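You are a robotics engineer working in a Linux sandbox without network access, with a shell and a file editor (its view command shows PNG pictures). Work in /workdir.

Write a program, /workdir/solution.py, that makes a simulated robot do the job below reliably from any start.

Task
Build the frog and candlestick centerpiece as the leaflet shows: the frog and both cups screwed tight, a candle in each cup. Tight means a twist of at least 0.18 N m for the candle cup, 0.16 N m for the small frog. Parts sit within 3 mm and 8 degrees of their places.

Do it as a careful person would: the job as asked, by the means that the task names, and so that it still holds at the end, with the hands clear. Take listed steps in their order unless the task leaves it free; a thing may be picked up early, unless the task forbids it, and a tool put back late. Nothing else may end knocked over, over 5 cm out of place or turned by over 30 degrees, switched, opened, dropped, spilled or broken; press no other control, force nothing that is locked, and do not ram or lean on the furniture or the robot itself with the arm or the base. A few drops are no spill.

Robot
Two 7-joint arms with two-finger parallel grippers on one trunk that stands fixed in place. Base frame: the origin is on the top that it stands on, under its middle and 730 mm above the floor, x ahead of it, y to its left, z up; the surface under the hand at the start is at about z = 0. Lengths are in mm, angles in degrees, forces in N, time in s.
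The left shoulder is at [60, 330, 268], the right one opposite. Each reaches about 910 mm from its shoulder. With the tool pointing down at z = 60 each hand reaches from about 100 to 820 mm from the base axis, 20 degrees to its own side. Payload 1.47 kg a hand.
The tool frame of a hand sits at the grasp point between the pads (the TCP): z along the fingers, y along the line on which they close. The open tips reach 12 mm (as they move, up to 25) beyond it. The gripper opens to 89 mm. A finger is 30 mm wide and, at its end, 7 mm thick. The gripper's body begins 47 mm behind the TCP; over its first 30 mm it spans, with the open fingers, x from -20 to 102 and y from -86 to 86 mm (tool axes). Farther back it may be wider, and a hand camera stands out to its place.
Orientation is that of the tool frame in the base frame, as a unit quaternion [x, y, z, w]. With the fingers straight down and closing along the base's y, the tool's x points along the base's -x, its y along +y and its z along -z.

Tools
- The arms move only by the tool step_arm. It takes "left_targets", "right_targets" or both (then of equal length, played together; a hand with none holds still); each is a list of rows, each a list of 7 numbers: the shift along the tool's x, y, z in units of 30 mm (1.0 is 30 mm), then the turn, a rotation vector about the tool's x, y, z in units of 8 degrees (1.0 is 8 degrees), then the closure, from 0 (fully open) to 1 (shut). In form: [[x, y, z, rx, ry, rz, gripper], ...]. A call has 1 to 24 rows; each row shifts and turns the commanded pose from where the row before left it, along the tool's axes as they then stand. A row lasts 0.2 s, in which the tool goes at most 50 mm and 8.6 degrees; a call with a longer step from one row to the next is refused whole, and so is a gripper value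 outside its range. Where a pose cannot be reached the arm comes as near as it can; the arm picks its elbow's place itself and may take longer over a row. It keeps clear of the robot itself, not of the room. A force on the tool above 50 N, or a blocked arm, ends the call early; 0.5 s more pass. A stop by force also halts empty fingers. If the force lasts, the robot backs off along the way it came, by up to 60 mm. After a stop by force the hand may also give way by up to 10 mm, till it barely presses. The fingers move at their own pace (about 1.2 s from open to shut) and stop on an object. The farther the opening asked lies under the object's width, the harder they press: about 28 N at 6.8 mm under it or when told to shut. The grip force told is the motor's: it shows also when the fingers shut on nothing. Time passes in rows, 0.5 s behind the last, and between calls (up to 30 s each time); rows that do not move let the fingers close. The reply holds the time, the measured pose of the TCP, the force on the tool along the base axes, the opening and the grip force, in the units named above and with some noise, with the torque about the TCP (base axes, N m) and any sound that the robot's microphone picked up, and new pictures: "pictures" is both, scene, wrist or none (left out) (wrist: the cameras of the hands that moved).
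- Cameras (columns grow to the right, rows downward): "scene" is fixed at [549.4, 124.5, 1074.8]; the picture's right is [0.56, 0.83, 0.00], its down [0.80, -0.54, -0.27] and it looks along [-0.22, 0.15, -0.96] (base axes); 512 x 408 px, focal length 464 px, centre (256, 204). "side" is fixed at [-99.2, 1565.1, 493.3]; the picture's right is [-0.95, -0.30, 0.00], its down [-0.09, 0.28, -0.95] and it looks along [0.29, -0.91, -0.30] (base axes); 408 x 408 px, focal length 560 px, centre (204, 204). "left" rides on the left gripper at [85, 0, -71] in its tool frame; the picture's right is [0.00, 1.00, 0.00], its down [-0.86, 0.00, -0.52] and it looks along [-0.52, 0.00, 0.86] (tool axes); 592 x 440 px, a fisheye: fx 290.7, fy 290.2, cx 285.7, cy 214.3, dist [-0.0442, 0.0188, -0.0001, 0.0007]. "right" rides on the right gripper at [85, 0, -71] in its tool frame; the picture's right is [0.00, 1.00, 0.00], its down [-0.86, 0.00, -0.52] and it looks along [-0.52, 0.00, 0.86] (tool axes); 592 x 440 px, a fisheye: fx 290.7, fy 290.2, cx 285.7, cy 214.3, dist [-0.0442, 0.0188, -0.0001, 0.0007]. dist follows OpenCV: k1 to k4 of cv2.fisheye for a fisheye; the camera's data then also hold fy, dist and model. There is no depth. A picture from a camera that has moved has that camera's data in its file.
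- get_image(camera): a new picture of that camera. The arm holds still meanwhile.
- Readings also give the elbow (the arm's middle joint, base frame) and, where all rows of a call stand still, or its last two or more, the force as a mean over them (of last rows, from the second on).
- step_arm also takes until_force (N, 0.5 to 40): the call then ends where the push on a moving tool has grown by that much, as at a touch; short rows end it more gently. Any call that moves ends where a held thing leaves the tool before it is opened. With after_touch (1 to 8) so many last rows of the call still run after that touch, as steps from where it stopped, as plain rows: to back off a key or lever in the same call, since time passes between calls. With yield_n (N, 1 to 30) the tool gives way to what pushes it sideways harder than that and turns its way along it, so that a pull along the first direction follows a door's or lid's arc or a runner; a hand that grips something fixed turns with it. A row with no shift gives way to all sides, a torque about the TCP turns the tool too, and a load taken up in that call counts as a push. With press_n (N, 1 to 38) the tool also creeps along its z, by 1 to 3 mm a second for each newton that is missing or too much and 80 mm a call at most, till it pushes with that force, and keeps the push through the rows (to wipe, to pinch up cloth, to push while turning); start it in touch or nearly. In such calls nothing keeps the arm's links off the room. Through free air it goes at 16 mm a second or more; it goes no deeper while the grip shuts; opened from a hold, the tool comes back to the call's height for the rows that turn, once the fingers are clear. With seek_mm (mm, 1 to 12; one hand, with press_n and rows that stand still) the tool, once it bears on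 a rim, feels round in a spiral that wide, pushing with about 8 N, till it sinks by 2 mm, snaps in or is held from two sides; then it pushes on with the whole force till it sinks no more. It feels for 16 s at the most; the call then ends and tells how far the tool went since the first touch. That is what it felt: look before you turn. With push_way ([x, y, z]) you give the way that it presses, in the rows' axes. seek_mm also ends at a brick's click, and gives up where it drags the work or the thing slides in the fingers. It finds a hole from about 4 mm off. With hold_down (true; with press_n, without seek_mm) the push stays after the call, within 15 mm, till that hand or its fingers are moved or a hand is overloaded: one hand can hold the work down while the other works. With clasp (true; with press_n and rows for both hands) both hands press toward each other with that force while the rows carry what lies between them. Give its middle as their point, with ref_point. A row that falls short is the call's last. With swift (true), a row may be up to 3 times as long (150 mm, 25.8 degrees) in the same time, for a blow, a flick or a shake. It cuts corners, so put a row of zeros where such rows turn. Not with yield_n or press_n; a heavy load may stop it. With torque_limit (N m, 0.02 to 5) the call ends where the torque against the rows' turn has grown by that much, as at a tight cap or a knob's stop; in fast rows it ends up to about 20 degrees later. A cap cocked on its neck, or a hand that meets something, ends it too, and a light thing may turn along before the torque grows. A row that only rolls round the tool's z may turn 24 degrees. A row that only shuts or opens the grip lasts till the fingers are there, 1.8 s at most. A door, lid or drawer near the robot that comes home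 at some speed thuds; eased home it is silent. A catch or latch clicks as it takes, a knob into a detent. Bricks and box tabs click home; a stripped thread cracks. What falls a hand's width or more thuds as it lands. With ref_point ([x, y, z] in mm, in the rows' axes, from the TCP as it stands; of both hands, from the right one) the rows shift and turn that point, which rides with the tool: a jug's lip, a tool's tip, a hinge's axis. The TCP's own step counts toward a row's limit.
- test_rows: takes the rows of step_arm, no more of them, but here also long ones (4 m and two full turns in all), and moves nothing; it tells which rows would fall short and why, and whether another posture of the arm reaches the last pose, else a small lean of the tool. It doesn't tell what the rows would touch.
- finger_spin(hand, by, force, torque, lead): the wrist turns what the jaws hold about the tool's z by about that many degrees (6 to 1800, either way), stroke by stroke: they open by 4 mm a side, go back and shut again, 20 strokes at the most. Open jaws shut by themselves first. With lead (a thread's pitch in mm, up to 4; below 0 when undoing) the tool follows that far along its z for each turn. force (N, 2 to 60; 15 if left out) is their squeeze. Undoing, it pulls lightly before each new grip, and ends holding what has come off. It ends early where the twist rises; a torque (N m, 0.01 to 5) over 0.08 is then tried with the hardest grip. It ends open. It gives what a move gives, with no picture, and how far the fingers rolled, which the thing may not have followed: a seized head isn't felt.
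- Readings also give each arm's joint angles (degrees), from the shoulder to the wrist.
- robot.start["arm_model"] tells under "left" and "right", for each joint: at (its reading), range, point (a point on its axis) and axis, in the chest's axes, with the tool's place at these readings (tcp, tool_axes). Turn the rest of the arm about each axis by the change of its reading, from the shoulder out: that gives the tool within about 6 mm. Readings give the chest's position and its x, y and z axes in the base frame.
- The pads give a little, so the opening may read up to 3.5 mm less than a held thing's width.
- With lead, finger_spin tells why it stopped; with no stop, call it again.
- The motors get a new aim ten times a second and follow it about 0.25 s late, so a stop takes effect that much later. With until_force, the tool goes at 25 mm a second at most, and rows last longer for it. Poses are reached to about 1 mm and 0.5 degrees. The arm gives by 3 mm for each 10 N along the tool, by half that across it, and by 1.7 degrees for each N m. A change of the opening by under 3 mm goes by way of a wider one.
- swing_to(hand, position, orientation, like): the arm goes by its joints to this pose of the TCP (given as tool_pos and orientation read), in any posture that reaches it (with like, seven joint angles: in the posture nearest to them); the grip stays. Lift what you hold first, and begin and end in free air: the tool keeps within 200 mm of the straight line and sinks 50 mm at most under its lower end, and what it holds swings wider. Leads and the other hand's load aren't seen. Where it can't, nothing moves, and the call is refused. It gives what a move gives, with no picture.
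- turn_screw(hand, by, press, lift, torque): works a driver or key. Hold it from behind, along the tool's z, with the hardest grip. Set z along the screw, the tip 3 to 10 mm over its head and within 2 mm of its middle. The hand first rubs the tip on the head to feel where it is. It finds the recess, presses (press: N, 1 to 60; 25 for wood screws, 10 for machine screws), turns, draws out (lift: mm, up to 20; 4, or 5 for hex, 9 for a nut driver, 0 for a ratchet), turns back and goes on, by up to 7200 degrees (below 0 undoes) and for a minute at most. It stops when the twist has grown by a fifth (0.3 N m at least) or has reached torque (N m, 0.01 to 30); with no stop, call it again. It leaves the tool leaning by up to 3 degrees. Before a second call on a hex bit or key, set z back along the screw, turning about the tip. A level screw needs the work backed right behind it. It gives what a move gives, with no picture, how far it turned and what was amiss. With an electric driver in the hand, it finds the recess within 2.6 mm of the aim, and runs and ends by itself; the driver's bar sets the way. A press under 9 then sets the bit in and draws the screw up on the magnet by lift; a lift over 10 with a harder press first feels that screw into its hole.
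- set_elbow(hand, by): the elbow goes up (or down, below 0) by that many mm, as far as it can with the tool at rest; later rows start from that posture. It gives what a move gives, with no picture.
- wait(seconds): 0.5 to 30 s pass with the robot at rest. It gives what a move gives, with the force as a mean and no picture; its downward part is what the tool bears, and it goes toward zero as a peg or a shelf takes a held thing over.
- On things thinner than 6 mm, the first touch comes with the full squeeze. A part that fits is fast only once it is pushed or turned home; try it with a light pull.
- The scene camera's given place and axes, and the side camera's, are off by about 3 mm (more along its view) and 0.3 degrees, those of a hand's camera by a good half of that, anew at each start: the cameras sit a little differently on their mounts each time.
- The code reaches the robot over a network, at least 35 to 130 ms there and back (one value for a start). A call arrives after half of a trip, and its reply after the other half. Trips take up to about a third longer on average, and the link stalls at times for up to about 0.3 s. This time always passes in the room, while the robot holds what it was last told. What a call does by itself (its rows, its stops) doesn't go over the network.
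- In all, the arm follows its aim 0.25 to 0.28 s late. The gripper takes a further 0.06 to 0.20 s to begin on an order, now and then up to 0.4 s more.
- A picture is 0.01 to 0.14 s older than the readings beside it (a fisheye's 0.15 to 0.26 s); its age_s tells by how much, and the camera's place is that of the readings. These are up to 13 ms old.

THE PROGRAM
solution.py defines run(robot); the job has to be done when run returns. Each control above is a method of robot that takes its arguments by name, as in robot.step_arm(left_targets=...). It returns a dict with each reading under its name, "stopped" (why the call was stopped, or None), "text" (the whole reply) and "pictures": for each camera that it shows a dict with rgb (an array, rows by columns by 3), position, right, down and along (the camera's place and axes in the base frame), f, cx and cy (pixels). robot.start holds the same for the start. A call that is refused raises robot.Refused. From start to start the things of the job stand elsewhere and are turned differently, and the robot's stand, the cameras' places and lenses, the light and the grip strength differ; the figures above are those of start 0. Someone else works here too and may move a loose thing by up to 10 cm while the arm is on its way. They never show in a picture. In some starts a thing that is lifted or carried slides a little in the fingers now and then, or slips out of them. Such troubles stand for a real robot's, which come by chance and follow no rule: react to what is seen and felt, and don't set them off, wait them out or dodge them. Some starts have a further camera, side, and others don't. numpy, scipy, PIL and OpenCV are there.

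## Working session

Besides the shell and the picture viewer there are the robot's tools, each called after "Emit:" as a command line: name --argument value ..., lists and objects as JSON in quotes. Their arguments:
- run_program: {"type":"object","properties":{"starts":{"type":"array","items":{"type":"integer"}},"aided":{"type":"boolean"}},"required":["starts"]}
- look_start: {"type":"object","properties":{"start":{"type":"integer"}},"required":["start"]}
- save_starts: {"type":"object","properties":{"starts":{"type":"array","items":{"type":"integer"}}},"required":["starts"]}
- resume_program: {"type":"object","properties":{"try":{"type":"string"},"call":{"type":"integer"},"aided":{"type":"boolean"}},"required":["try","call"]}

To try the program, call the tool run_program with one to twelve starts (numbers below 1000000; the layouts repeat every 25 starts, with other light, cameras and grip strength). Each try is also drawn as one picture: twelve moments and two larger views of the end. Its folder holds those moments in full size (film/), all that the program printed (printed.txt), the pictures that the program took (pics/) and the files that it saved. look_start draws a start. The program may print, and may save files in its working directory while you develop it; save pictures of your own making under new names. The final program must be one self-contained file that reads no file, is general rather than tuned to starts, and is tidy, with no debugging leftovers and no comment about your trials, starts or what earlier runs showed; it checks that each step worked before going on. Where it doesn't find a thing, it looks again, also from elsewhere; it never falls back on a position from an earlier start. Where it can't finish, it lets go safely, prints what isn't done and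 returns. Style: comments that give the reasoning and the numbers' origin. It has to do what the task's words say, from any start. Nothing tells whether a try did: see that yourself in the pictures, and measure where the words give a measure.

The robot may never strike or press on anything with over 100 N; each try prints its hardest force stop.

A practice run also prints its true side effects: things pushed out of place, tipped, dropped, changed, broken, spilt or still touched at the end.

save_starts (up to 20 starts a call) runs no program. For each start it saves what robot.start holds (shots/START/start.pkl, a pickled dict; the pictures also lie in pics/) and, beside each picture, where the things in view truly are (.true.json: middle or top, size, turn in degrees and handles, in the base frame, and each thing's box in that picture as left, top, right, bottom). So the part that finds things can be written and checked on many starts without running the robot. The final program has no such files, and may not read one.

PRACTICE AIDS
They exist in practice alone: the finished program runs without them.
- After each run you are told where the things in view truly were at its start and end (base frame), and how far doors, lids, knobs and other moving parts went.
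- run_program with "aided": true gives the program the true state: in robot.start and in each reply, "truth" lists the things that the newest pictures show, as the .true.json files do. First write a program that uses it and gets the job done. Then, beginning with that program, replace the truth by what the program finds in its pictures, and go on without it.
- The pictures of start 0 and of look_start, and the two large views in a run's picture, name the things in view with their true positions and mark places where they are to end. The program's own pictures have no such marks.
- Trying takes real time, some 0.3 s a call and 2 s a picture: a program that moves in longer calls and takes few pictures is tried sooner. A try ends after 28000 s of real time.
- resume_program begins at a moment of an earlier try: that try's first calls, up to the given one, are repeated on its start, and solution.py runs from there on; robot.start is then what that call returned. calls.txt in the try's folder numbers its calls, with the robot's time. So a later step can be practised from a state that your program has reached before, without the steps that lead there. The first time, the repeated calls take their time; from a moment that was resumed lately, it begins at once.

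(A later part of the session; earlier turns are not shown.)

```bash
cd /workdir && cat src/p2*.py
```

```text
# ------------------------------------------------------------------------------ finding things


FAIR_FIT = 0.45  # the right part in the right place scores 0.6 to 0.9, a bare patch under 0.3
GOOD_FIT = 0.8  # with its mark showing it scores up to 1.25, another part of its colour up to 0.75
SHOULDERS = {"left": np.array([60.0, 330.0, 0.0]), "right": np.array([60.0, -330.0, 0.0])}


class Part:
    """A loose part. foot is the middle of its underside and axis points from there to its top.
    place stays the same while the part isn't moved."""

    def __init__(self, name, foot, score=0.0, axis=UP):
        self.name, self.foot, self.score, self.axis = name, np.array(foot, float), score, axis
        self.place = self.foot.copy()

    @property
    def upright(self):
        return self.axis[2] > 0.999

    def middle(self):
        return self.foot + HEIGHT[self.name] / 2 * self.axis

    def points(self):
        return circles(KINDS[self.name].profile, self.foot, self.axis)

    def below(self, point):
        """The spot under this point, at the level that the part rests on."""
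        return np.array([*point[:2], self.points()[:, 2].min()])

    def girth(self):
        """The middle of its widest stretch, where a fallen part is gripped."""
        widest = [z for r, z in KINDS[self.name].profile if r > RADIUS[self.name] - 1.6]
        return self.foot + np.mean(widest) * self.axis

    def post(self):
        """Place, radius and height of an upright cylinder round the part."""
        points = self.points()
        return self.middle(), np.linalg.norm((points - self.middle())[:, :2], axis=1).max(), points[:, 2].max()


def on_table(point):
    """Within the arms' reach, and not on the feet of the camera pole (radius 50) or the arms (63)."""
    return (-80 < point[0] < 760 and abs(point[1]) < 1000 and apart(point, [0, 0]) > 62
            and all(apart(point, shoulder) > 72 for shoulder in SHOULDERS.values()))


def patches(view, colour, known=()):
    """Area and middle pixel of each patch of this colour, without what the known parts cover."""
    mask = (view.colour(colour) > 0.5) * view.usable
    for part in known:
        if in_view(view, part.name, part.foot, 0.01):
            view.paint(mask, part.name, part.foot, part.axis, 0)
    _, _, stats, middles = cv2.connectedComponentsWithStats(cv2.morphologyEx(mask, cv2.MORPH_OPEN, np.ones((3, 3))))
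    return [(area, middle) for area, middle in zip(stats[1:, cv2.CC_STAT_AREA], middles[1:]) if area >= 25]


def guesses(view, names):
    """(name, foot) for each patch of colour that has about the size of such a part."""
    for colour in {KINDS[name].colour for name in names}:
        for area, middle in patches(view, colour):
            for name in (name for name in names if KINDS[name].colour == colour):
                # The shaded side of a white part takes on the table's colour; its top stays white.
                foot = view.on_level(middle, HEIGHT[name] * (0.7 if colour == "white" else 0.5)) * [1, 1, 0]
                if not on_table(foot) or not in_view(view, name, foot, 0.5):
                    continue
                pixels = view.project(view.outline(name, foot)[0])
                ratio = area / cv2.contourArea(pixels.astype(np.float32))
                around = middle + 1.35 * (pixels - middle)
                if (0.15 if colour == "white" else 0.45) < ratio < 1.6 and view.colour("wood", around).mean() > 0.3:
                    yield name, foot


def in_view(view, name, foot, share=0.7):
    """Whether that much of the part shows, large enough and from more than 25 degrees above."""
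    sight = view.position - foot
    far = np.linalg.norm(sight)
    if far > 2.4 * view.lens["f"] or sight[2] < 0.42 * far:
        return False
    return view.sees(view.project(circles(KINDS[name].profile, foot, count=8))).mean() >= share


def colour_shares(view, name, foot, axis=UP):
    """How much of the part's colour there is inside its outline, and how much just outside."""
    pixels = view.project(view.outline(name, foot, axis)[0])
    middle = view.project(foot + HEIGHT[name] / 2 * axis)
    spokes = pixels - middle
    inside = np.concatenate([middle + share * spokes for share in (0.45, 0.65, 0.85)])
    outside = pixels + 0.1 * spokes + 2 * unit(spokes)
    return [view.colour(KINDS[name].colour, p[view.sees(p)]).sum() / max(view.sees(p).sum(), 1)
            for p in (inside, outside)]


def colour_fit(view, name, foot, axis=UP):
    filled, spilt = colour_shares(view, name, foot, axis)
    return (min(1, 1.6 * filled) if KINDS[name].colour == "white" else filled) - spilt


def nearest(views, name, foot, count):
    return sorted((view for view in views if in_view(view, name, foot)),
                  key=lambda view: np.linalg.norm(view.position - foot) / view.lens["f"])[:count]


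def fit_part(views, name, foot, span):
    """The upright part that best explains the nearest views; its score is 1 for a perfect fit."""
    views = nearest(views, name, foot, 6)
    if not views:
        return Part(name, foot)
    for span in (span, 2):
        step, shares = match([(view, *part_edges(view, name, foot)) for view in views], LEVEL_SHIFTS, [span] * 2)
        foot = foot + [*step, 0]
    scores = sorted(((share + colour_fit(view, name, foot)) / 2 for view, share in zip(views, shares)), reverse=True)
    # Some views are hidden by other things, so only the better ones count.
    return Part(name, foot, np.mean(scores[:max(2, len(scores) - 2)]))


def sight_parts(views, names):
    """Every place where one of these parts may stand, best first."""
    tried, parts = [], []
    for view in views:
        for name, foot in guesses(view, names):
            if all(name != other or apart(foot, at) > 8 for other, at in tried):
                parts.append(fit_part(views, name, foot, 16 if KINDS[name].colour == "white" else 10))
                tried += [(name, foot), (name, parts[-1].foot)]
    return sorted((part for part in parts if part.score > 0.3 and on_table(part.foot)),
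                  key=lambda part: -part.score)


def take_stock(sighted, names):
    """One part for each name, no two in one place, so that together they fit best. Some kinds look
    alike from afar (collar and stem, frog and ball); knowing how many there are tells them apart."""
    places, table = [], []
    for part in sorted(sighted, key=lambda part: -part.score):
        index = next((i for i, place in enumerate(places) if apart(place, part.foot) < 25), len(places))
        if index == len(places):
            places.append(part.foot)
            table.append({})
        table[index].setdefault(part.name, part)
    scores = np.array([[row[name].score if name in row else 0 for name in names] for row in table])
    pairs = zip(*linear_sum_assignment(scores.reshape(-1, len(names)), maximize=True))
    return [table[i][names[j]] for i, j in pairs if scores[i, j] > FAIR_FIT]


def mark_shows(view, name, foot, axis):
    """0 to 1: whether the end that faces the camera has its dark mark, a hole or a wick."""
    if name == "candle":
        at, radii, facing = foot + (HEIGHT[name] + 3) * axis, (0, 4), 1
    else:
        top = (view.position - foot) @ axis > HEIGHT[name] / 2 and name in BORE
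        at, hole = foot + top * HEIGHT[name] * axis, BORE[name] if top else ROD_RADIUS + 1
        radii, facing = (hole - 1.8, hole + 2), unit(view.position - at) @ (axis if top else -axis)
    shifts = 0.75 * np.mgrid[-2:3, -2:3].reshape(2, -1).T[:, None]
    inside, around = (view.sample(view.tones, view.project(circles([(radius, 0)], at, axis, 16)) + shifts)
                      for radius in radii)
    return ramp((around - inside)[..., 0].mean(1).max(), 0.1, 0.5) * (facing > 0.3)


def tilts(name):
    """The tilts at which a part can come to rest, with a small bonus for the likelier ones. Left to
    itself it rests where its centre of mass is lowest; it may also lean on something."""
    radii, heights = np.array(KINDS[name].profile).T
    levels = np.linspace(0, HEIGHT[name], 50)
    centre = np.average(levels, weights=np.interp(levels, heights, radii) ** 2)
    angles = np.radians(np.arange(-1, 182))[:, None]
    lift = (radii * np.abs(np.sin(angles)) - (heights - centre) * np.cos(angles)).max(1)
    stable = np.flatnonzero((lift[1:-1] < lift[:-2]) & (lift[1:-1] <= lift[2:]))
    stable = stable[stable <= 90] if name in TWO_WAY else stable
    leaning = [tilt for tilt in (20, 40, 60) if np.abs(stable - tilt).min() > 10 and name != "frog"]
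    return [(tilt, 0.05) for tilt in stable] + [(tilt, 0) for tilt in leaning]


def fit_fallen(views, name, pixel, floor):
    """The pose that best explains the views, for a part whose middle shows at about this pixel of
    the first one. Outline and colour score as in fit_part; the mark tells one end from the other."""
    @cache
    def fit(tilt, azimuth, bonus):
        axis = turn("z", azimuth) @ turn("y", tilt) @ UP
        height = HEIGHT[name] / 2 * axis[2] - circles(KINDS[name].profile, 0, axis)[:, 2].min()
        foot = views[0].on_level(pixel, floor + height) - HEIGHT[name] / 2 * axis
        for span in (12, 2):
            step, shares = match([(view, *view.outline(name, foot, axis)) for view in views], LEVEL_SHIFTS, [span] * 2)
            foot = foot + [*step, 0]
        scores = [(share + colour_fit(view, name, foot, axis)) / 2 + 0.2 * mark_shows(view, name, foot, axis)
                  for view, share in zip(views, shares)]
        return Part(name, foot, np.mean(scores) + bonus * (1 + (tilt == 0)), axis)

    poses = [(tilt, azimuth, bonus) for tilt, bonus in tilts(name) for azimuth in range(0, 360 if tilt % 180 else 1, 15)]
    poses += [(tilt + more, azimuth + round_by, bonus * (more == 0))
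              for tilt, azimuth, bonus in sorted(poses, key=lambda pose: fit(*pose).score)[-3:] if tilt % 180
              for more in (-7, 0, 7) for round_by in (-5, 0, 5)]
    return max((fit(*pose) for pose in poses), key=lambda part: part.score)


class Calibration:
    """Works out how each wrist camera sits on its mount. A bore is a sharp dark spot at a known
    height; its rays from different poses meet only if the mount is right."""

    def __init__(self, hands):
        self.hands, self.places, self.sightings = hands, [], []

    def add(self, view, part):
        top = part.foot + HEIGHT[part.name] * UP
        sight = view.position - top
        if not (view.hand and part.name in THREADED and part.upright and np.linalg.norm(sight) < min(480, 1.7 * sight[2])
                and in_view(view, part.name, part.foot, 0.6) and view.sees(view.project(top))):
            return
        rough, _ = match([(view, *part_edges(view, part.name, part.foot))], LEVEL_SHIFTS, [8, 8])
        pixel = find_bore(view, part.name, part.foot + [*rough, 0])
        if pixel is not None:
            if not any(place is part.place for place in self.places):
                self.places.append(part.place)
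            index = next(i for i, place in enumerate(self.places) if place is part.place)
            ray = view.axes @ view.rays(pixel)
            self.sightings.append((self.hands.index(view.hand), index, view.tcp, view.tool, ray, top[2]))

    def solve(self):
        if not self.sightings:
            return
        side, index, tcp, tool, ray, height = map(np.array, zip(*self.sightings))
        first = np.array(self.places)[:, :2]
        # The data sheet's errors: about 1.5 mm across the view, twice that along it, 0.2 degrees.
        prior = np.zeros((6, 6))
        prior[:3, :3], prior[3:, 3:] = CAMERA_AXES / [[1.5], [1.5], [3.5]], np.eye(3) / 0.2

        def misfit(unknown):
            mounts, moves = unknown[:12].reshape(2, 6), unknown[12:].reshape(-1, 2)
            tops = np.column_stack([(first + moves)[index], height])
            local = np.einsum("ni,nij->nj", tops - tcp, tool) - CAMERA_AT - mounts[side, :3]
            seen = unit(np.einsum("ni,nij->nj", local, spin(mounts[:, 3:])[side])) @ CAMERA_AXES.T
            # A bore's middle is found to a quarter of a pixel, which is 0.001 rad.
            return np.concatenate([(seen - ray).ravel() / 0.001, (mounts @ prior.T).ravel(), moves.ravel() / 20])

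        begin = np.concatenate([*(hand.mount for hand in self.hands), np.zeros(first.size)])
        solved = least_squares(misfit, begin, loss="soft_l1").x
        for hand, mount in zip(self.hands, solved[:12].reshape(2, 6)):
            hand.mount = mount


# The table as a map with 4 mm cells, as far as the arms reach.
CELL = 4
GROUND = np.stack(np.meshgrid(np.arange(-148.0, 850, CELL), np.arange(-1100.0, 1100, CELL), 0, indexing="ij"), -1)[:, :, 0]


def table_map(views):
    """For each cell: whether any view saw bare wood there, and what share of them did (0.5: unseen)."""
    most, total, count = np.zeros((3, *GROUND.shape[:2]), np.float32)
    for view in views:
        pixels, sight = view.project(GROUND), view.position - GROUND
        far = np.linalg.norm(sight, axis=-1)
        seen = view.sees(pixels) & (far < 2.4 * view.lens["f"]) & (sight[..., 2] > 0.42 * far)
        wood = seen * view.sample(cv2.blur(view.colour("wood").astype(np.float32), (3, 3)), pixels)
        most, total, count = np.maximum(most, wood), total + wood, count + seen
    return [np.where(count > 0, wood, 0.5).astype(np.float32) for wood in (most, total / np.maximum(count, 1))]


class Base:
    """The three-rod base and what is on its rods. Its long axis, at yaw, points to the tall rod."""

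    def __init__(self, middle, yaw, stacks):
        self.middle, self.yaw, self.stacks = np.array(middle, float), yaw, stacks

    def rod(self, rod, height):
        return self.middle + RODS[rod][0] * heading(self.yaw) + height * UP

    def floor(self, point):
        """Height of what lies under this point: the block's top or the table."""
        local = (point - self.middle) @ turn("z", self.yaw)
        return BASE_SIZE[2] * (np.abs(local[:2]) < np.array(BASE_SIZE[:2]) / 2).all()

    def parts(self):
        return [Part(name, self.rod(rod, height)) for rod in RODS for name, height in self.layers(rod)]

    def layers(self, rod):
        """(name, height of its underside) for each part on a rod."""
        height = BASE_SIZE[2]
        for name in self.stacks[rod]:
            yield name, height - CUP_DEPTH * (name == "candle")
            height += HEIGHT[name]

    def stack_top(self, rod):
        return max([BASE_SIZE[2]] + [height + HEIGHT[name] for name, height in self.layers(rod)])

    def seat(self, rod):
        """Height at which the next part comes to rest."""
        return self.stack_top(rod) - CUP_DEPTH * (self.stacks[rod][-1:] == ["candle cup"])

    def top(self, rod):
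        return max(RODS[rod][1], self.stack_top(rod))

    def block_edges(self, view):
        """A side of the block that faces the camera ends at the table, the others end on top.
        Blur makes the dark block look 1 mm smaller all round."""
        points, ways = [], []
        for quarter in range(4):
            out, along = heading(self.yaw + 90 * quarter), heading(self.yaw + 90 * quarter + 90)
            depth, length = BASE_SIZE[quarter % 2] / 2 - 1, BASE_SIZE[1 - quarter % 2] / 2 - 5
            height = 0 if (view.position - self.middle) @ out > depth else BASE_SIZE[2]
            for at in np.linspace(-length, length, 16 + 12 * (quarter % 2)):
                points.append(self.middle + depth * out + at * along + height * UP)
                ways.append(along)
        return np.array(points), np.array(ways)

    def rod_edges(self, view, rod, lowest):
        points = self.rod(rod, np.arange(RODS[rod][1] - 2, lowest, -6)[:, None])
        side = ROD_RADIUS * unit(np.cross(UP, self.rod(rod, 0) - view.position))
        return np.concatenate([points + side, points - side]), np.tile(UP, (2 * len(points), 1))

    def models(self, view):
        """Two sets of edges for match: what shows of the block, and of the rods and their parts."""
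        covered = np.zeros_like(view.usable)

        def showing(points, ways):
            free = view.sample(covered, view.project(points)) == 0
            return points[free], ways[free]

        above = [self.rod_edges(view, rod, self.stack_top(rod) + 15) for rod in RODS]
        for part in sorted(self.parts(), key=lambda part: np.linalg.norm(part.foot - view.position)):
            if part.name != "frog":  # the only part that isn't round
                above.append(showing(*view.outline(part.name, part.foot, count=24)))
            view.paint(covered, part.name, part.foot, UP, 1)
        return [(view, *showing(*self.block_edges(view))), (view, *map(np.concatenate, zip(*above)))]

    def refit(self, views, span):
        """The base that fits these views best near this one, and how well. A shift along the block
        keeps its long sides in place, so the worse of the two sets of edges counts double."""
        base = self
        for span in (span, 1.5):
            middle = base.middle
            motions = LEVEL_SHIFTS + [lambda points: np.radians(np.cross(UP, points - middle))]
            step, shares = match([model for view in views for model in base.models(view)], motions, [span, span, span / 3])
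            base = Base(middle + [*step[:2], 0], base.yaw + step[2], self.stacks)
        return base, (np.sort(shares.reshape(-1, 2)) @ [2 / 3, 1 / 3]).max()


def find_patch(wood, size, yaws, open_back=False):
    """Middle and angle of the rectangle that best covers the map's wood and has wood round it."""
    cells, best = np.stack(np.mgrid[-66:67, -66:67], -1) * CELL, (0.55, None)
    for yaw in yaws:
        beyond = cells @ turn("z", yaw)[:2, :2]
        behind = open_back & (beyond[..., 0] > size[0] / 2)
        beyond = (np.abs(beyond) - np.array(size[:2]) / 2).max(-1)
        inside, round_it = beyond < 0, (beyond > 0) & (beyond < 24) & ~behind
        scores = cv2.filter2D(wood, -1, round_it / round_it.sum() - inside / inside.sum())
        if scores.max() > best[0]:
            best = scores.max(), (GROUND[np.unravel_index(scores.argmax(), scores.shape)], yaw)
    return best[1]


def find_base(views, stacks):
    patch = find_patch(table_map(views)[0], BASE_SIZE, range(0, 180, 3))
    if patch is None:
        return None
    near = sorted((view for view in views if view.hand), key=lambda view: apart(view.position, patch[0]))[:8]
    fits = [Base(patch[0], patch[1] + half, stacks).refit(near, 8) for half in (0, 180)]

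    def tall_rod_shows(fit):
        """Only the tall rod fills the stretch between the short rod's tip and its own."""
        return sum(match([(view, *fit[0].rod_edges(view, "tall", RODS["short"][1] + 6))], LEVEL_SHIFTS, [2, 2])[1][0] ** 4
                   for view in views)

    return max(fits, key=(lambda fit: fit[1]) if stacks["tall"] else tall_rod_shows)[0]
```

```bash
cd /workdir && cat src/p3*.py
```

```text
# ------------------------------------------------------------------------------ keeping clear

LEAFLET = (170, 420, 270)  # depth of its stand, width, height; the sheet leans back by 30 degrees
CLUTTER_HEIGHT = 35  # of the other kit's parts
WRIST = 247  # by the arm's model, the sixth joint lies so far behind the TCP and 76 mm inboard
FOREARM_RADIUS = 52  # 45, and some more as the elbow may swing


def hand_shape(opening):
    """The hand as balls (x, y, z, radius) in the tool frame, after the side camera's pictures."""
    tip, half = finger_tip(opening), opening / 2
    balls = [(85, 0, -82, 25), (62, 0, -105, 10), (45, 0, -125, 10),  # the camera and its arm
             (-38, 0, -115, 25), (-38, 0, -140, 25),  # the box opposite
             (0, 0, -170, 45), (0, 0, -210, 45), (0, 0, -255, 55)]  # the wrist
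    for side in (-1, 1):
        balls += [(x, side * (half + 3.5 + back / 13), tip - 3.5 - back, 3.5 + back / 13)
                  for x in (-11.5, -4, 4, 11.5) for back in range(0, 45, 7)]
        balls += [(0, side * (half + out), tip - back, 12) for out, back in ((8, 55), (20, 65), (31, 76), (29, 90))]
        balls += [(0, side * y, z, radius) for y, z, radius in ((10, -67, 20), (32, -67, 20), (22, -100, 32), (15, -135, 34))]
    return np.array(balls, float)


def outside(*gaps):
    """Distance from a box or cylinder, given the gaps along its axes; below 0 inside."""
    gaps = np.broadcast_arrays(*gaps)
    return np.linalg.norm(np.maximum(gaps, 0), axis=0) + np.minimum(np.max(gaps, axis=0), 0)


def forearm(hand, positions, axes):
    """Middles of balls round the forearm, which rises from the sixth joint to an elbow about 550 mm high."""
    along = axes[..., 2]
    wrist = positions - WRIST * along
    across = unit(np.cross(along, (hand.shoulder - wrist) * [1, 1, 0]))
    joint = wrist + 76 * np.cross(across, along)
    rising = unit(hand.shoulder + 550 * UP - joint)
    return np.stack([joint + way * rising + side * across for way in (0, 70, 140) for side in (-40, 40)], -2)


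def robot_gaps(points, hand):
    """Distance to the arms' columns, the idle arm's bulging shoulder, and the camera pole, which
    has a bracket and leans back."""
    x, y, z = np.moveaxis(points, -1, 0)
    gaps = [outside(np.abs(x + 15) - 95, np.abs(y) - 33, np.abs(z - 95) - 22),
            np.hypot(x + 0.24 * np.maximum(z - 110, 0), y) - 22]
    for side, at in SHOULDERS.items():
        radius = np.hypot(x - at[0], y - at[1])
        gaps += [outside(radius - 50, z - 330)] + [outside(radius - 125, 160 - z)] * (side != hand.side)
    return np.min(gaps, axis=0)


def cell_of(points):
    index = np.round((points[..., :2] - GROUND[0, 0, :2]) / CELL).astype(int)
    return tuple(np.clip(index[..., i], 0, GROUND.shape[i] - 1) for i in (0, 1))


def disc(radius):
    return cv2.getStructuringElement(cv2.MORPH_ELLIPSE, (2 * (radius // CELL) + 1,) * 2)


class Table:
    """What is known of the work top: the base, what is on its rods, loose parts and all else."""

    def __init__(self, views, base, parts):
        self.base, self.parts = base, parts
        wood = table_map(views)[1]
        self.leaflets, rest = [], np.where(GROUND[..., 0] > base.middle[0] + 70, wood, 1)
        while len(self.leaflets) < 4 and (patch := find_patch(rest, LEAFLET, range(-30, 31, 2), True)):
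            self.leaflets.append(patch)
            rest[np.abs(GROUND[..., 1] - patch[0][1]) < 260] = 1
        # What is left when the known things are taken off the map is another kit. Its board looks
        # like the table, but shows by its studs, which stand 55 mm apart and 20 mm from its edge.
        specks = (wood < 0.7) & (self.gaps(GROUND + 5 * UP) > 45)
        board = cv2.morphologyEx(specks.astype(np.uint8), cv2.MORPH_CLOSE, disc(32))
        self.clutter = cv2.dilate(cv2.morphologyEx(board, cv2.MORPH_OPEN, disc(40)), disc(24)) > 0
        self.bare = cv2.erode((wood > 0.8).astype(np.uint8), disc(36)) > 0

    def posts(self, ignore):
        """(place, radius, height) of every upright round thing but the one being worked on."""
        posts = [part.post() for part in self.parts if part is not ignore]
        for rod in (rod for rod in RODS if rod != ignore):
            at = self.base.rod(rod, 0)
            posts.append((at, ROD_RADIUS, RODS[rod][1]))
            posts += [(at, RADIUS[name], height + HEIGHT[name]) for name, height in self.base.layers(rod)]
        return posts

    def gaps(self, points, ignore=None):
        """Distance from each point to the nearest thing on the table, the robot's feet included."""
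        x, y, z = np.moveaxis(points, -1, 0)
        posts = self.posts(ignore) + [([0, 0], 52, 80)] + [(at, 66, 20) for at in SHOULDERS.values()]
        gaps = [outside(np.hypot(x - at[0], y - at[1]) - radius, z - top) for at, radius, top in posts]
        local = np.moveaxis((points - self.base.middle) @ turn("z", self.base.yaw), -1, 0)
        gaps.append(outside(np.abs(local[0]) - BASE_SIZE[0] / 2, np.abs(local[1]) - BASE_SIZE[1] / 2, z - BASE_SIZE[2]))
        for middle, yaw in self.leaflets:
            back, across, _ = np.moveaxis((points - middle) @ turn("z", yaw), -1, 0)
            sheet = 0.5 * z - 0.866 * (back + LEAFLET[0] / 2)
            gaps.append(outside(sheet, np.abs(across) - LEAFLET[1] / 2, z - LEAFLET[2]))
        if self.leaflets:  # the stands back on to the wall and its sill
            gaps.append(max(middle[0] for middle, _ in self.leaflets) + LEAFLET[0] / 2 - x + 40 * ramp(z, 230, 200))
        return np.min(gaps, axis=0)

    def clearance(self, hand, positions, axes, shape, ignore=None):
        """For each pose, the least gap of the hand and its forearm to anything. Fingers that come
        down on clutter count as a narrow gap only, since its outline is a guess."""
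        balls = positions[..., None, :] + shape[:, :3] @ np.swapaxes(axes, -1, -2)
        over_table = np.where(shape[:, 2] < -45, balls[..., 2], np.inf)  # only fingers may come down to it
        least = (np.min([self.gaps(balls, ignore), robot_gaps(balls, hand), over_table], axis=0) - shape[:, 3]).min(-1)
        cluttered = (self.clutter[cell_of(balls)] & (balls[..., 2] - shape[:, 3] < CLUTTER_HEIGHT)).mean(-1)
        # The arm avoids the robot by itself, but doesn't feel its forearm touch other things.
        arm = forearm(hand, positions, axes)
        arm_gaps = np.minimum(self.gaps(arm), arm[..., 2] - CLUTTER_HEIGHT * self.clutter[cell_of(arm)]).min(-1)
        return np.minimum(np.minimum(least, 15) - 12 * cluttered, arm_gaps - FOREARM_RADIUS)

    def free_spots(self, near):
        """Bare places with room all round to set a part down, nearest first."""
        spots = GROUND[::5, ::5][(self.bare & ~self.clutter)[::5, ::5]]
        room = self.gaps(spots + 5 * UP)
        return spots[np.argsort(np.linalg.norm(spots - near, axis=1) / 15 - np.minimum(room, 75))]

    def unclaimed(self, part, ignore=None):
        """Whether a sighting lies clear of all the things that are known already."""
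        return self.gaps(part.below(part.middle()) + 5 * UP, ignore) > 4

    def find_stray(self, views, name, near):
        """The best sighting of a part that is not on the list, however it lies; nearest first."""
        colour, half, leads = KINDS[name].colour, min(RADIUS[name], HEIGHT[name] / 2), []
        for view in views:
            for area, pixel in patches(view, colour, self.parts + self.base.parts()):
                floor = self.base.floor(view.on_level(pixel, BASE_SIZE[2] + half))
                spot = view.on_level(pixel, floor + half) - half * UP
                area *= (np.linalg.norm(spot - view.position) / view.lens["f"]) ** 2  # now in square mm
                if (on_table(spot) and in_view(view, name, spot) and area > 0.3 * RADIUS[name] * HEIGHT[name]
                        and self.unclaimed(Part(name, spot))):
                    leads.append((spot, view, pixel))
        best, tried = Part(name, near), []
        for spot, view, pixel in sorted(leads, key=lambda lead: apart(lead[0], near)):
            if best.score < GOOD_FIT and all(apart(spot, at) > 12 for at in tried):
                others = nearest([other for other in views if other is not view], name, spot, 2)
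                part = fit_fallen([view, *others], name, pixel, spot[2])
                # Many things fit a single view or lie among the clutter; the frog fits only roughly.
                part.score += 0.1 * (name == "frog") - 0.1 * (not others) - 0.1 * self.clutter[cell_of(spot)]
                best = part if part.score > best.score and self.unclaimed(part) else best
                tried += [spot, part.middle()]
        return best
```

```bash
cd /workdir && cat src/p4*.py
```

```text
# ------------------------------------------------------------------------------------- the arms

MOST_TWIST = 130  # the last joint ends at 175, and the elbow's swing adds up to 40 to it


class Setback(Exception):
    """A move did not go as planned; the step is begun afresh."""


def tool_axes(yaw, lean=0.0):
    """The tool's axes with its camera toward yaw; a lean tips the wrist that way too."""
    return turn("z", yaw + 180) @ turn("y", -lean) @ DOWN


def up_at(lean):
    """The upward direction in the frame of a tool with this lean."""
    return tool_axes(0, lean).T @ UP


def wide(name):
    """An opening with 7 mm to spare on each side; the frog's head juts out by 6 mm more."""
    return 2 * (RADIUS[name] + 7 + 6 * (name == "frog"))


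def blend(start, end, stride):
    """Poses along a straight move, at most stride mm and 8 degrees apart."""
    rotation = spin_of(start[1].T @ end[1])
    count = max(1, int(np.ceil(max(np.linalg.norm(end[0] - start[0]) / stride, np.linalg.norm(rotation) / 8.01))))
    return [(start[0] + share * (end[0] - start[0]), start[1] @ spin(share * rotation))
            for share in np.arange(1, count + 1) / count]


class Hand:
    """One arm. aim is its commanded pose, from which the rows of the next call count."""

    def __init__(self, robot, side):
        self.robot, self.side, self.shoulder = robot, side, SHOULDERS[side]
        self.outward = np.sign(self.shoulder[1])
        self.mount, self.load, self.grip = np.zeros(6), None, 0
        self.read(robot.start, resync=True)
        self.closure = 1 - min(self.opening / 89, 1)

    def read(self, reply, resync):
        self.position, self.force = (np.array(reply[f"{self.side}_{key}"]) for key in ("tool_pos", "ft_force"))
        self.joints, self.elbow = reply[f"{self.side}_joint angles"], np.array(reply[f"{self.side}_elbow"])
        self.twist = self.outward * self.joints[6]  # the arms are mirror images
        self.axes = Rotation.from_quat(reply[f"{self.side}_orientation"]).as_matrix()
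        self.opening = reply[f"{self.side}_opening"]
        troubles = [words for words in ("out of reach", "leant on something") if words in reply["text"]]
        self.stopped = reply["stopped"] or ", ".join(troubles)
        if resync or self.stopped:
            self.aim = self.position, self.axes

    def rows(self, poses):
        return [[*(axes.T @ (position - start) / 30).tolist(), *(spin_of(axes.T @ turned) / 8).tolist(), self.closure]
                for (start, axes), (position, turned) in zip([self.aim, *poses], poses)]

    def follow(self, poses, **options):
        """Moves through the poses. True if a touch, or anything else, ended the move early."""
        poses = blend(self.aim, poses[0], 46) + poses[1:]
        for first in range(0, len(poses), 24):
            some = poses[first:first + 24]
            reply = self.robot.step_arm(**{f"{self.side}_targets": self.rows(some)}, pictures="none", **options)
            self.aim = some[-1]
            # After these, as after a stop, the arm takes its measured pose for the commanded one.
            self.read(reply, resync="press_n" in options or "yield_n" in options)
            if self.stopped:
                return True
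        return False

    def go(self, position, axes=None, stride=45, rest=0, **options):
        end = position, self.aim[1] if axes is None else axes
        return self.follow(blend(self.aim, end, stride) + [end] * rest, **options)

    def rise(self, height):
        """Straight up to at least this height, with the fingers down."""
        position, axes = self.aim
        if position[2] < height - 5 or axes[2, 2] > -np.cos(np.radians(2)):
            self.go(position + max(height - position[2], 0) * UP, tool_axes(bearing(axes[:, 0])))

    def settle(self, position, axes, within=0.4, **options):
        """A move ends up to 4 mm off; a few small corrections bring that under half a millimetre."""
        for _ in range(4):
            error, twist = self.position - position, spin_of(axes.T @ self.axes)
            if np.abs(error).max() < within and np.abs(twist).max() < 0.6:
                break
            self.aim = position + 0.7 * error, axes @ spin(0.7 * twist)
            if self.go(position, axes, **options):
                return True
        self.aim = position, axes
        return False

    def raise_elbow(self):
        """The arm picks its elbow's place itself, and move by move lets it sink to one side."""
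        aim, wrist = self.aim, self.position - WRIST * self.axes[:, 2]
        if abs((self.elbow - self.shoulder) @ heading(bearing(wrist - self.shoulder) + 90)) > 40:
            self.read(self.robot.set_elbow(hand=self.side, by=400), resync=False)
            self.aim = aim

    def open_to(self, opening):
        self.closure = float(np.clip(1 - opening / 89, 0, 1))

    def fingers(self, opening):
        self.open_to(opening)
        self.follow([self.aim])

    def squeeze(self):
        self.fingers(0)
        self.grip = self.opening

    def let_go(self):
        self.fingers(max(wide(self.load.name), self.opening))
        self.load = None

    def holds(self):
        """Whether the load is still gripped where it was, or near enough for the same width."""
        return self.opening > self.grip - 4

    def underside(self):
        return (self.position + self.axes @ self.load.foot)[2]

    def look(self):
        return View(self.robot.get_image(camera=self.side)["pictures"][self.side], self)

    def round_shoulder(self, azimuth, radius, height, twist):
        """A pose with the fingers down; twist 0 has the camera facing away from the shoulder."""
        return self.shoulder + radius * heading(azimuth) + height * UP, tool_axes(azimuth + twist)

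    def polar(self, pose):
        azimuth = bearing(pose[0] - self.shoulder)
        return np.array([azimuth, apart(pose[0], self.shoulder), pose[0][2], wrap(bearing(pose[1][:, 0]) - azimuth)])

    def arc(self, end, pace=1.0):
        """Poses round the shoulder to an upright pose, so that the wrist never passes close to it
        and the last joint turns the way that it can. A pace over 1 turns the wrist late."""
        first, last = self.polar(self.aim), self.polar(end)
        first[3] = self.twist + wrap(first[3] - self.twist)
        shares = np.linspace(0, 1, 200)[:, None]
        path = first + np.column_stack([shares, shares, shares, shares ** pace]) * (last - first)
        places = self.shoulder + path[:, 1:2] * heading(path[:, 0]) + path[:, 2:3] * UP
        places[:, 0] = np.minimum(places[:, 0], max(self.aim[0][0], end[0][0], 450))  # short of the leaflets
        yaws = path[:, 0] + path[:, 3]
        effort = np.cumsum([0, *np.maximum(np.linalg.norm(np.diff(places, axis=0), axis=1) / 45, np.abs(np.diff(yaws)) / 7.5)])
        marks = np.linspace(0, effort[-1], int(effort[-1]) + 2)[1:]
        return [(np.array([np.interp(mark, effort, column) for column in places.T]), tool_axes(np.interp(mark, effort, yaws)))
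                for mark in marks]

    def gates(self, hovers, height):
        """Places at carrying height near these ones, that the arm can swing through freely: within
        its reach, short of the wall's sill, and ahead of the camera pole."""
        out = (hovers - self.shoulder) * [1, 1, 0]
        farthest = 70 + np.sqrt(650 ** 2 - (height + 12) ** 2)
        gates = self.shoulder + np.clip(np.linalg.norm(out, axis=1, keepdims=True), 240, farthest) * unit(out)
        gates[:, 0] = np.clip(gates[:, 0], np.where(np.abs(gates[:, 1]) < 200, 130, -np.inf), 560)
        return gates + np.maximum(hovers[:, 2:], height) * UP

    def reaches(self, positions, axes):
        """By test_rows, the wrist (280 mm behind the TCP) must stay 205 mm from the shoulder's axis,
        and the joint before it (76 mm inboard) within 650 mm of the shoulder."""
        wrist = positions - 280 * axes[..., 2] - self.shoulder
        radius = np.hypot(wrist[..., 0], wrist[..., 1])
        return (radius > 205) & (np.hypot(radius - 76, wrist[..., 2] - 268) < 650) & (wrist[..., 0] > -0.45 * radius)

    def can_follow(self, poses):
        return "every row" in self.robot.test_rows(**{f"{self.side}_targets": self.rows(poses)})["text"]
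```

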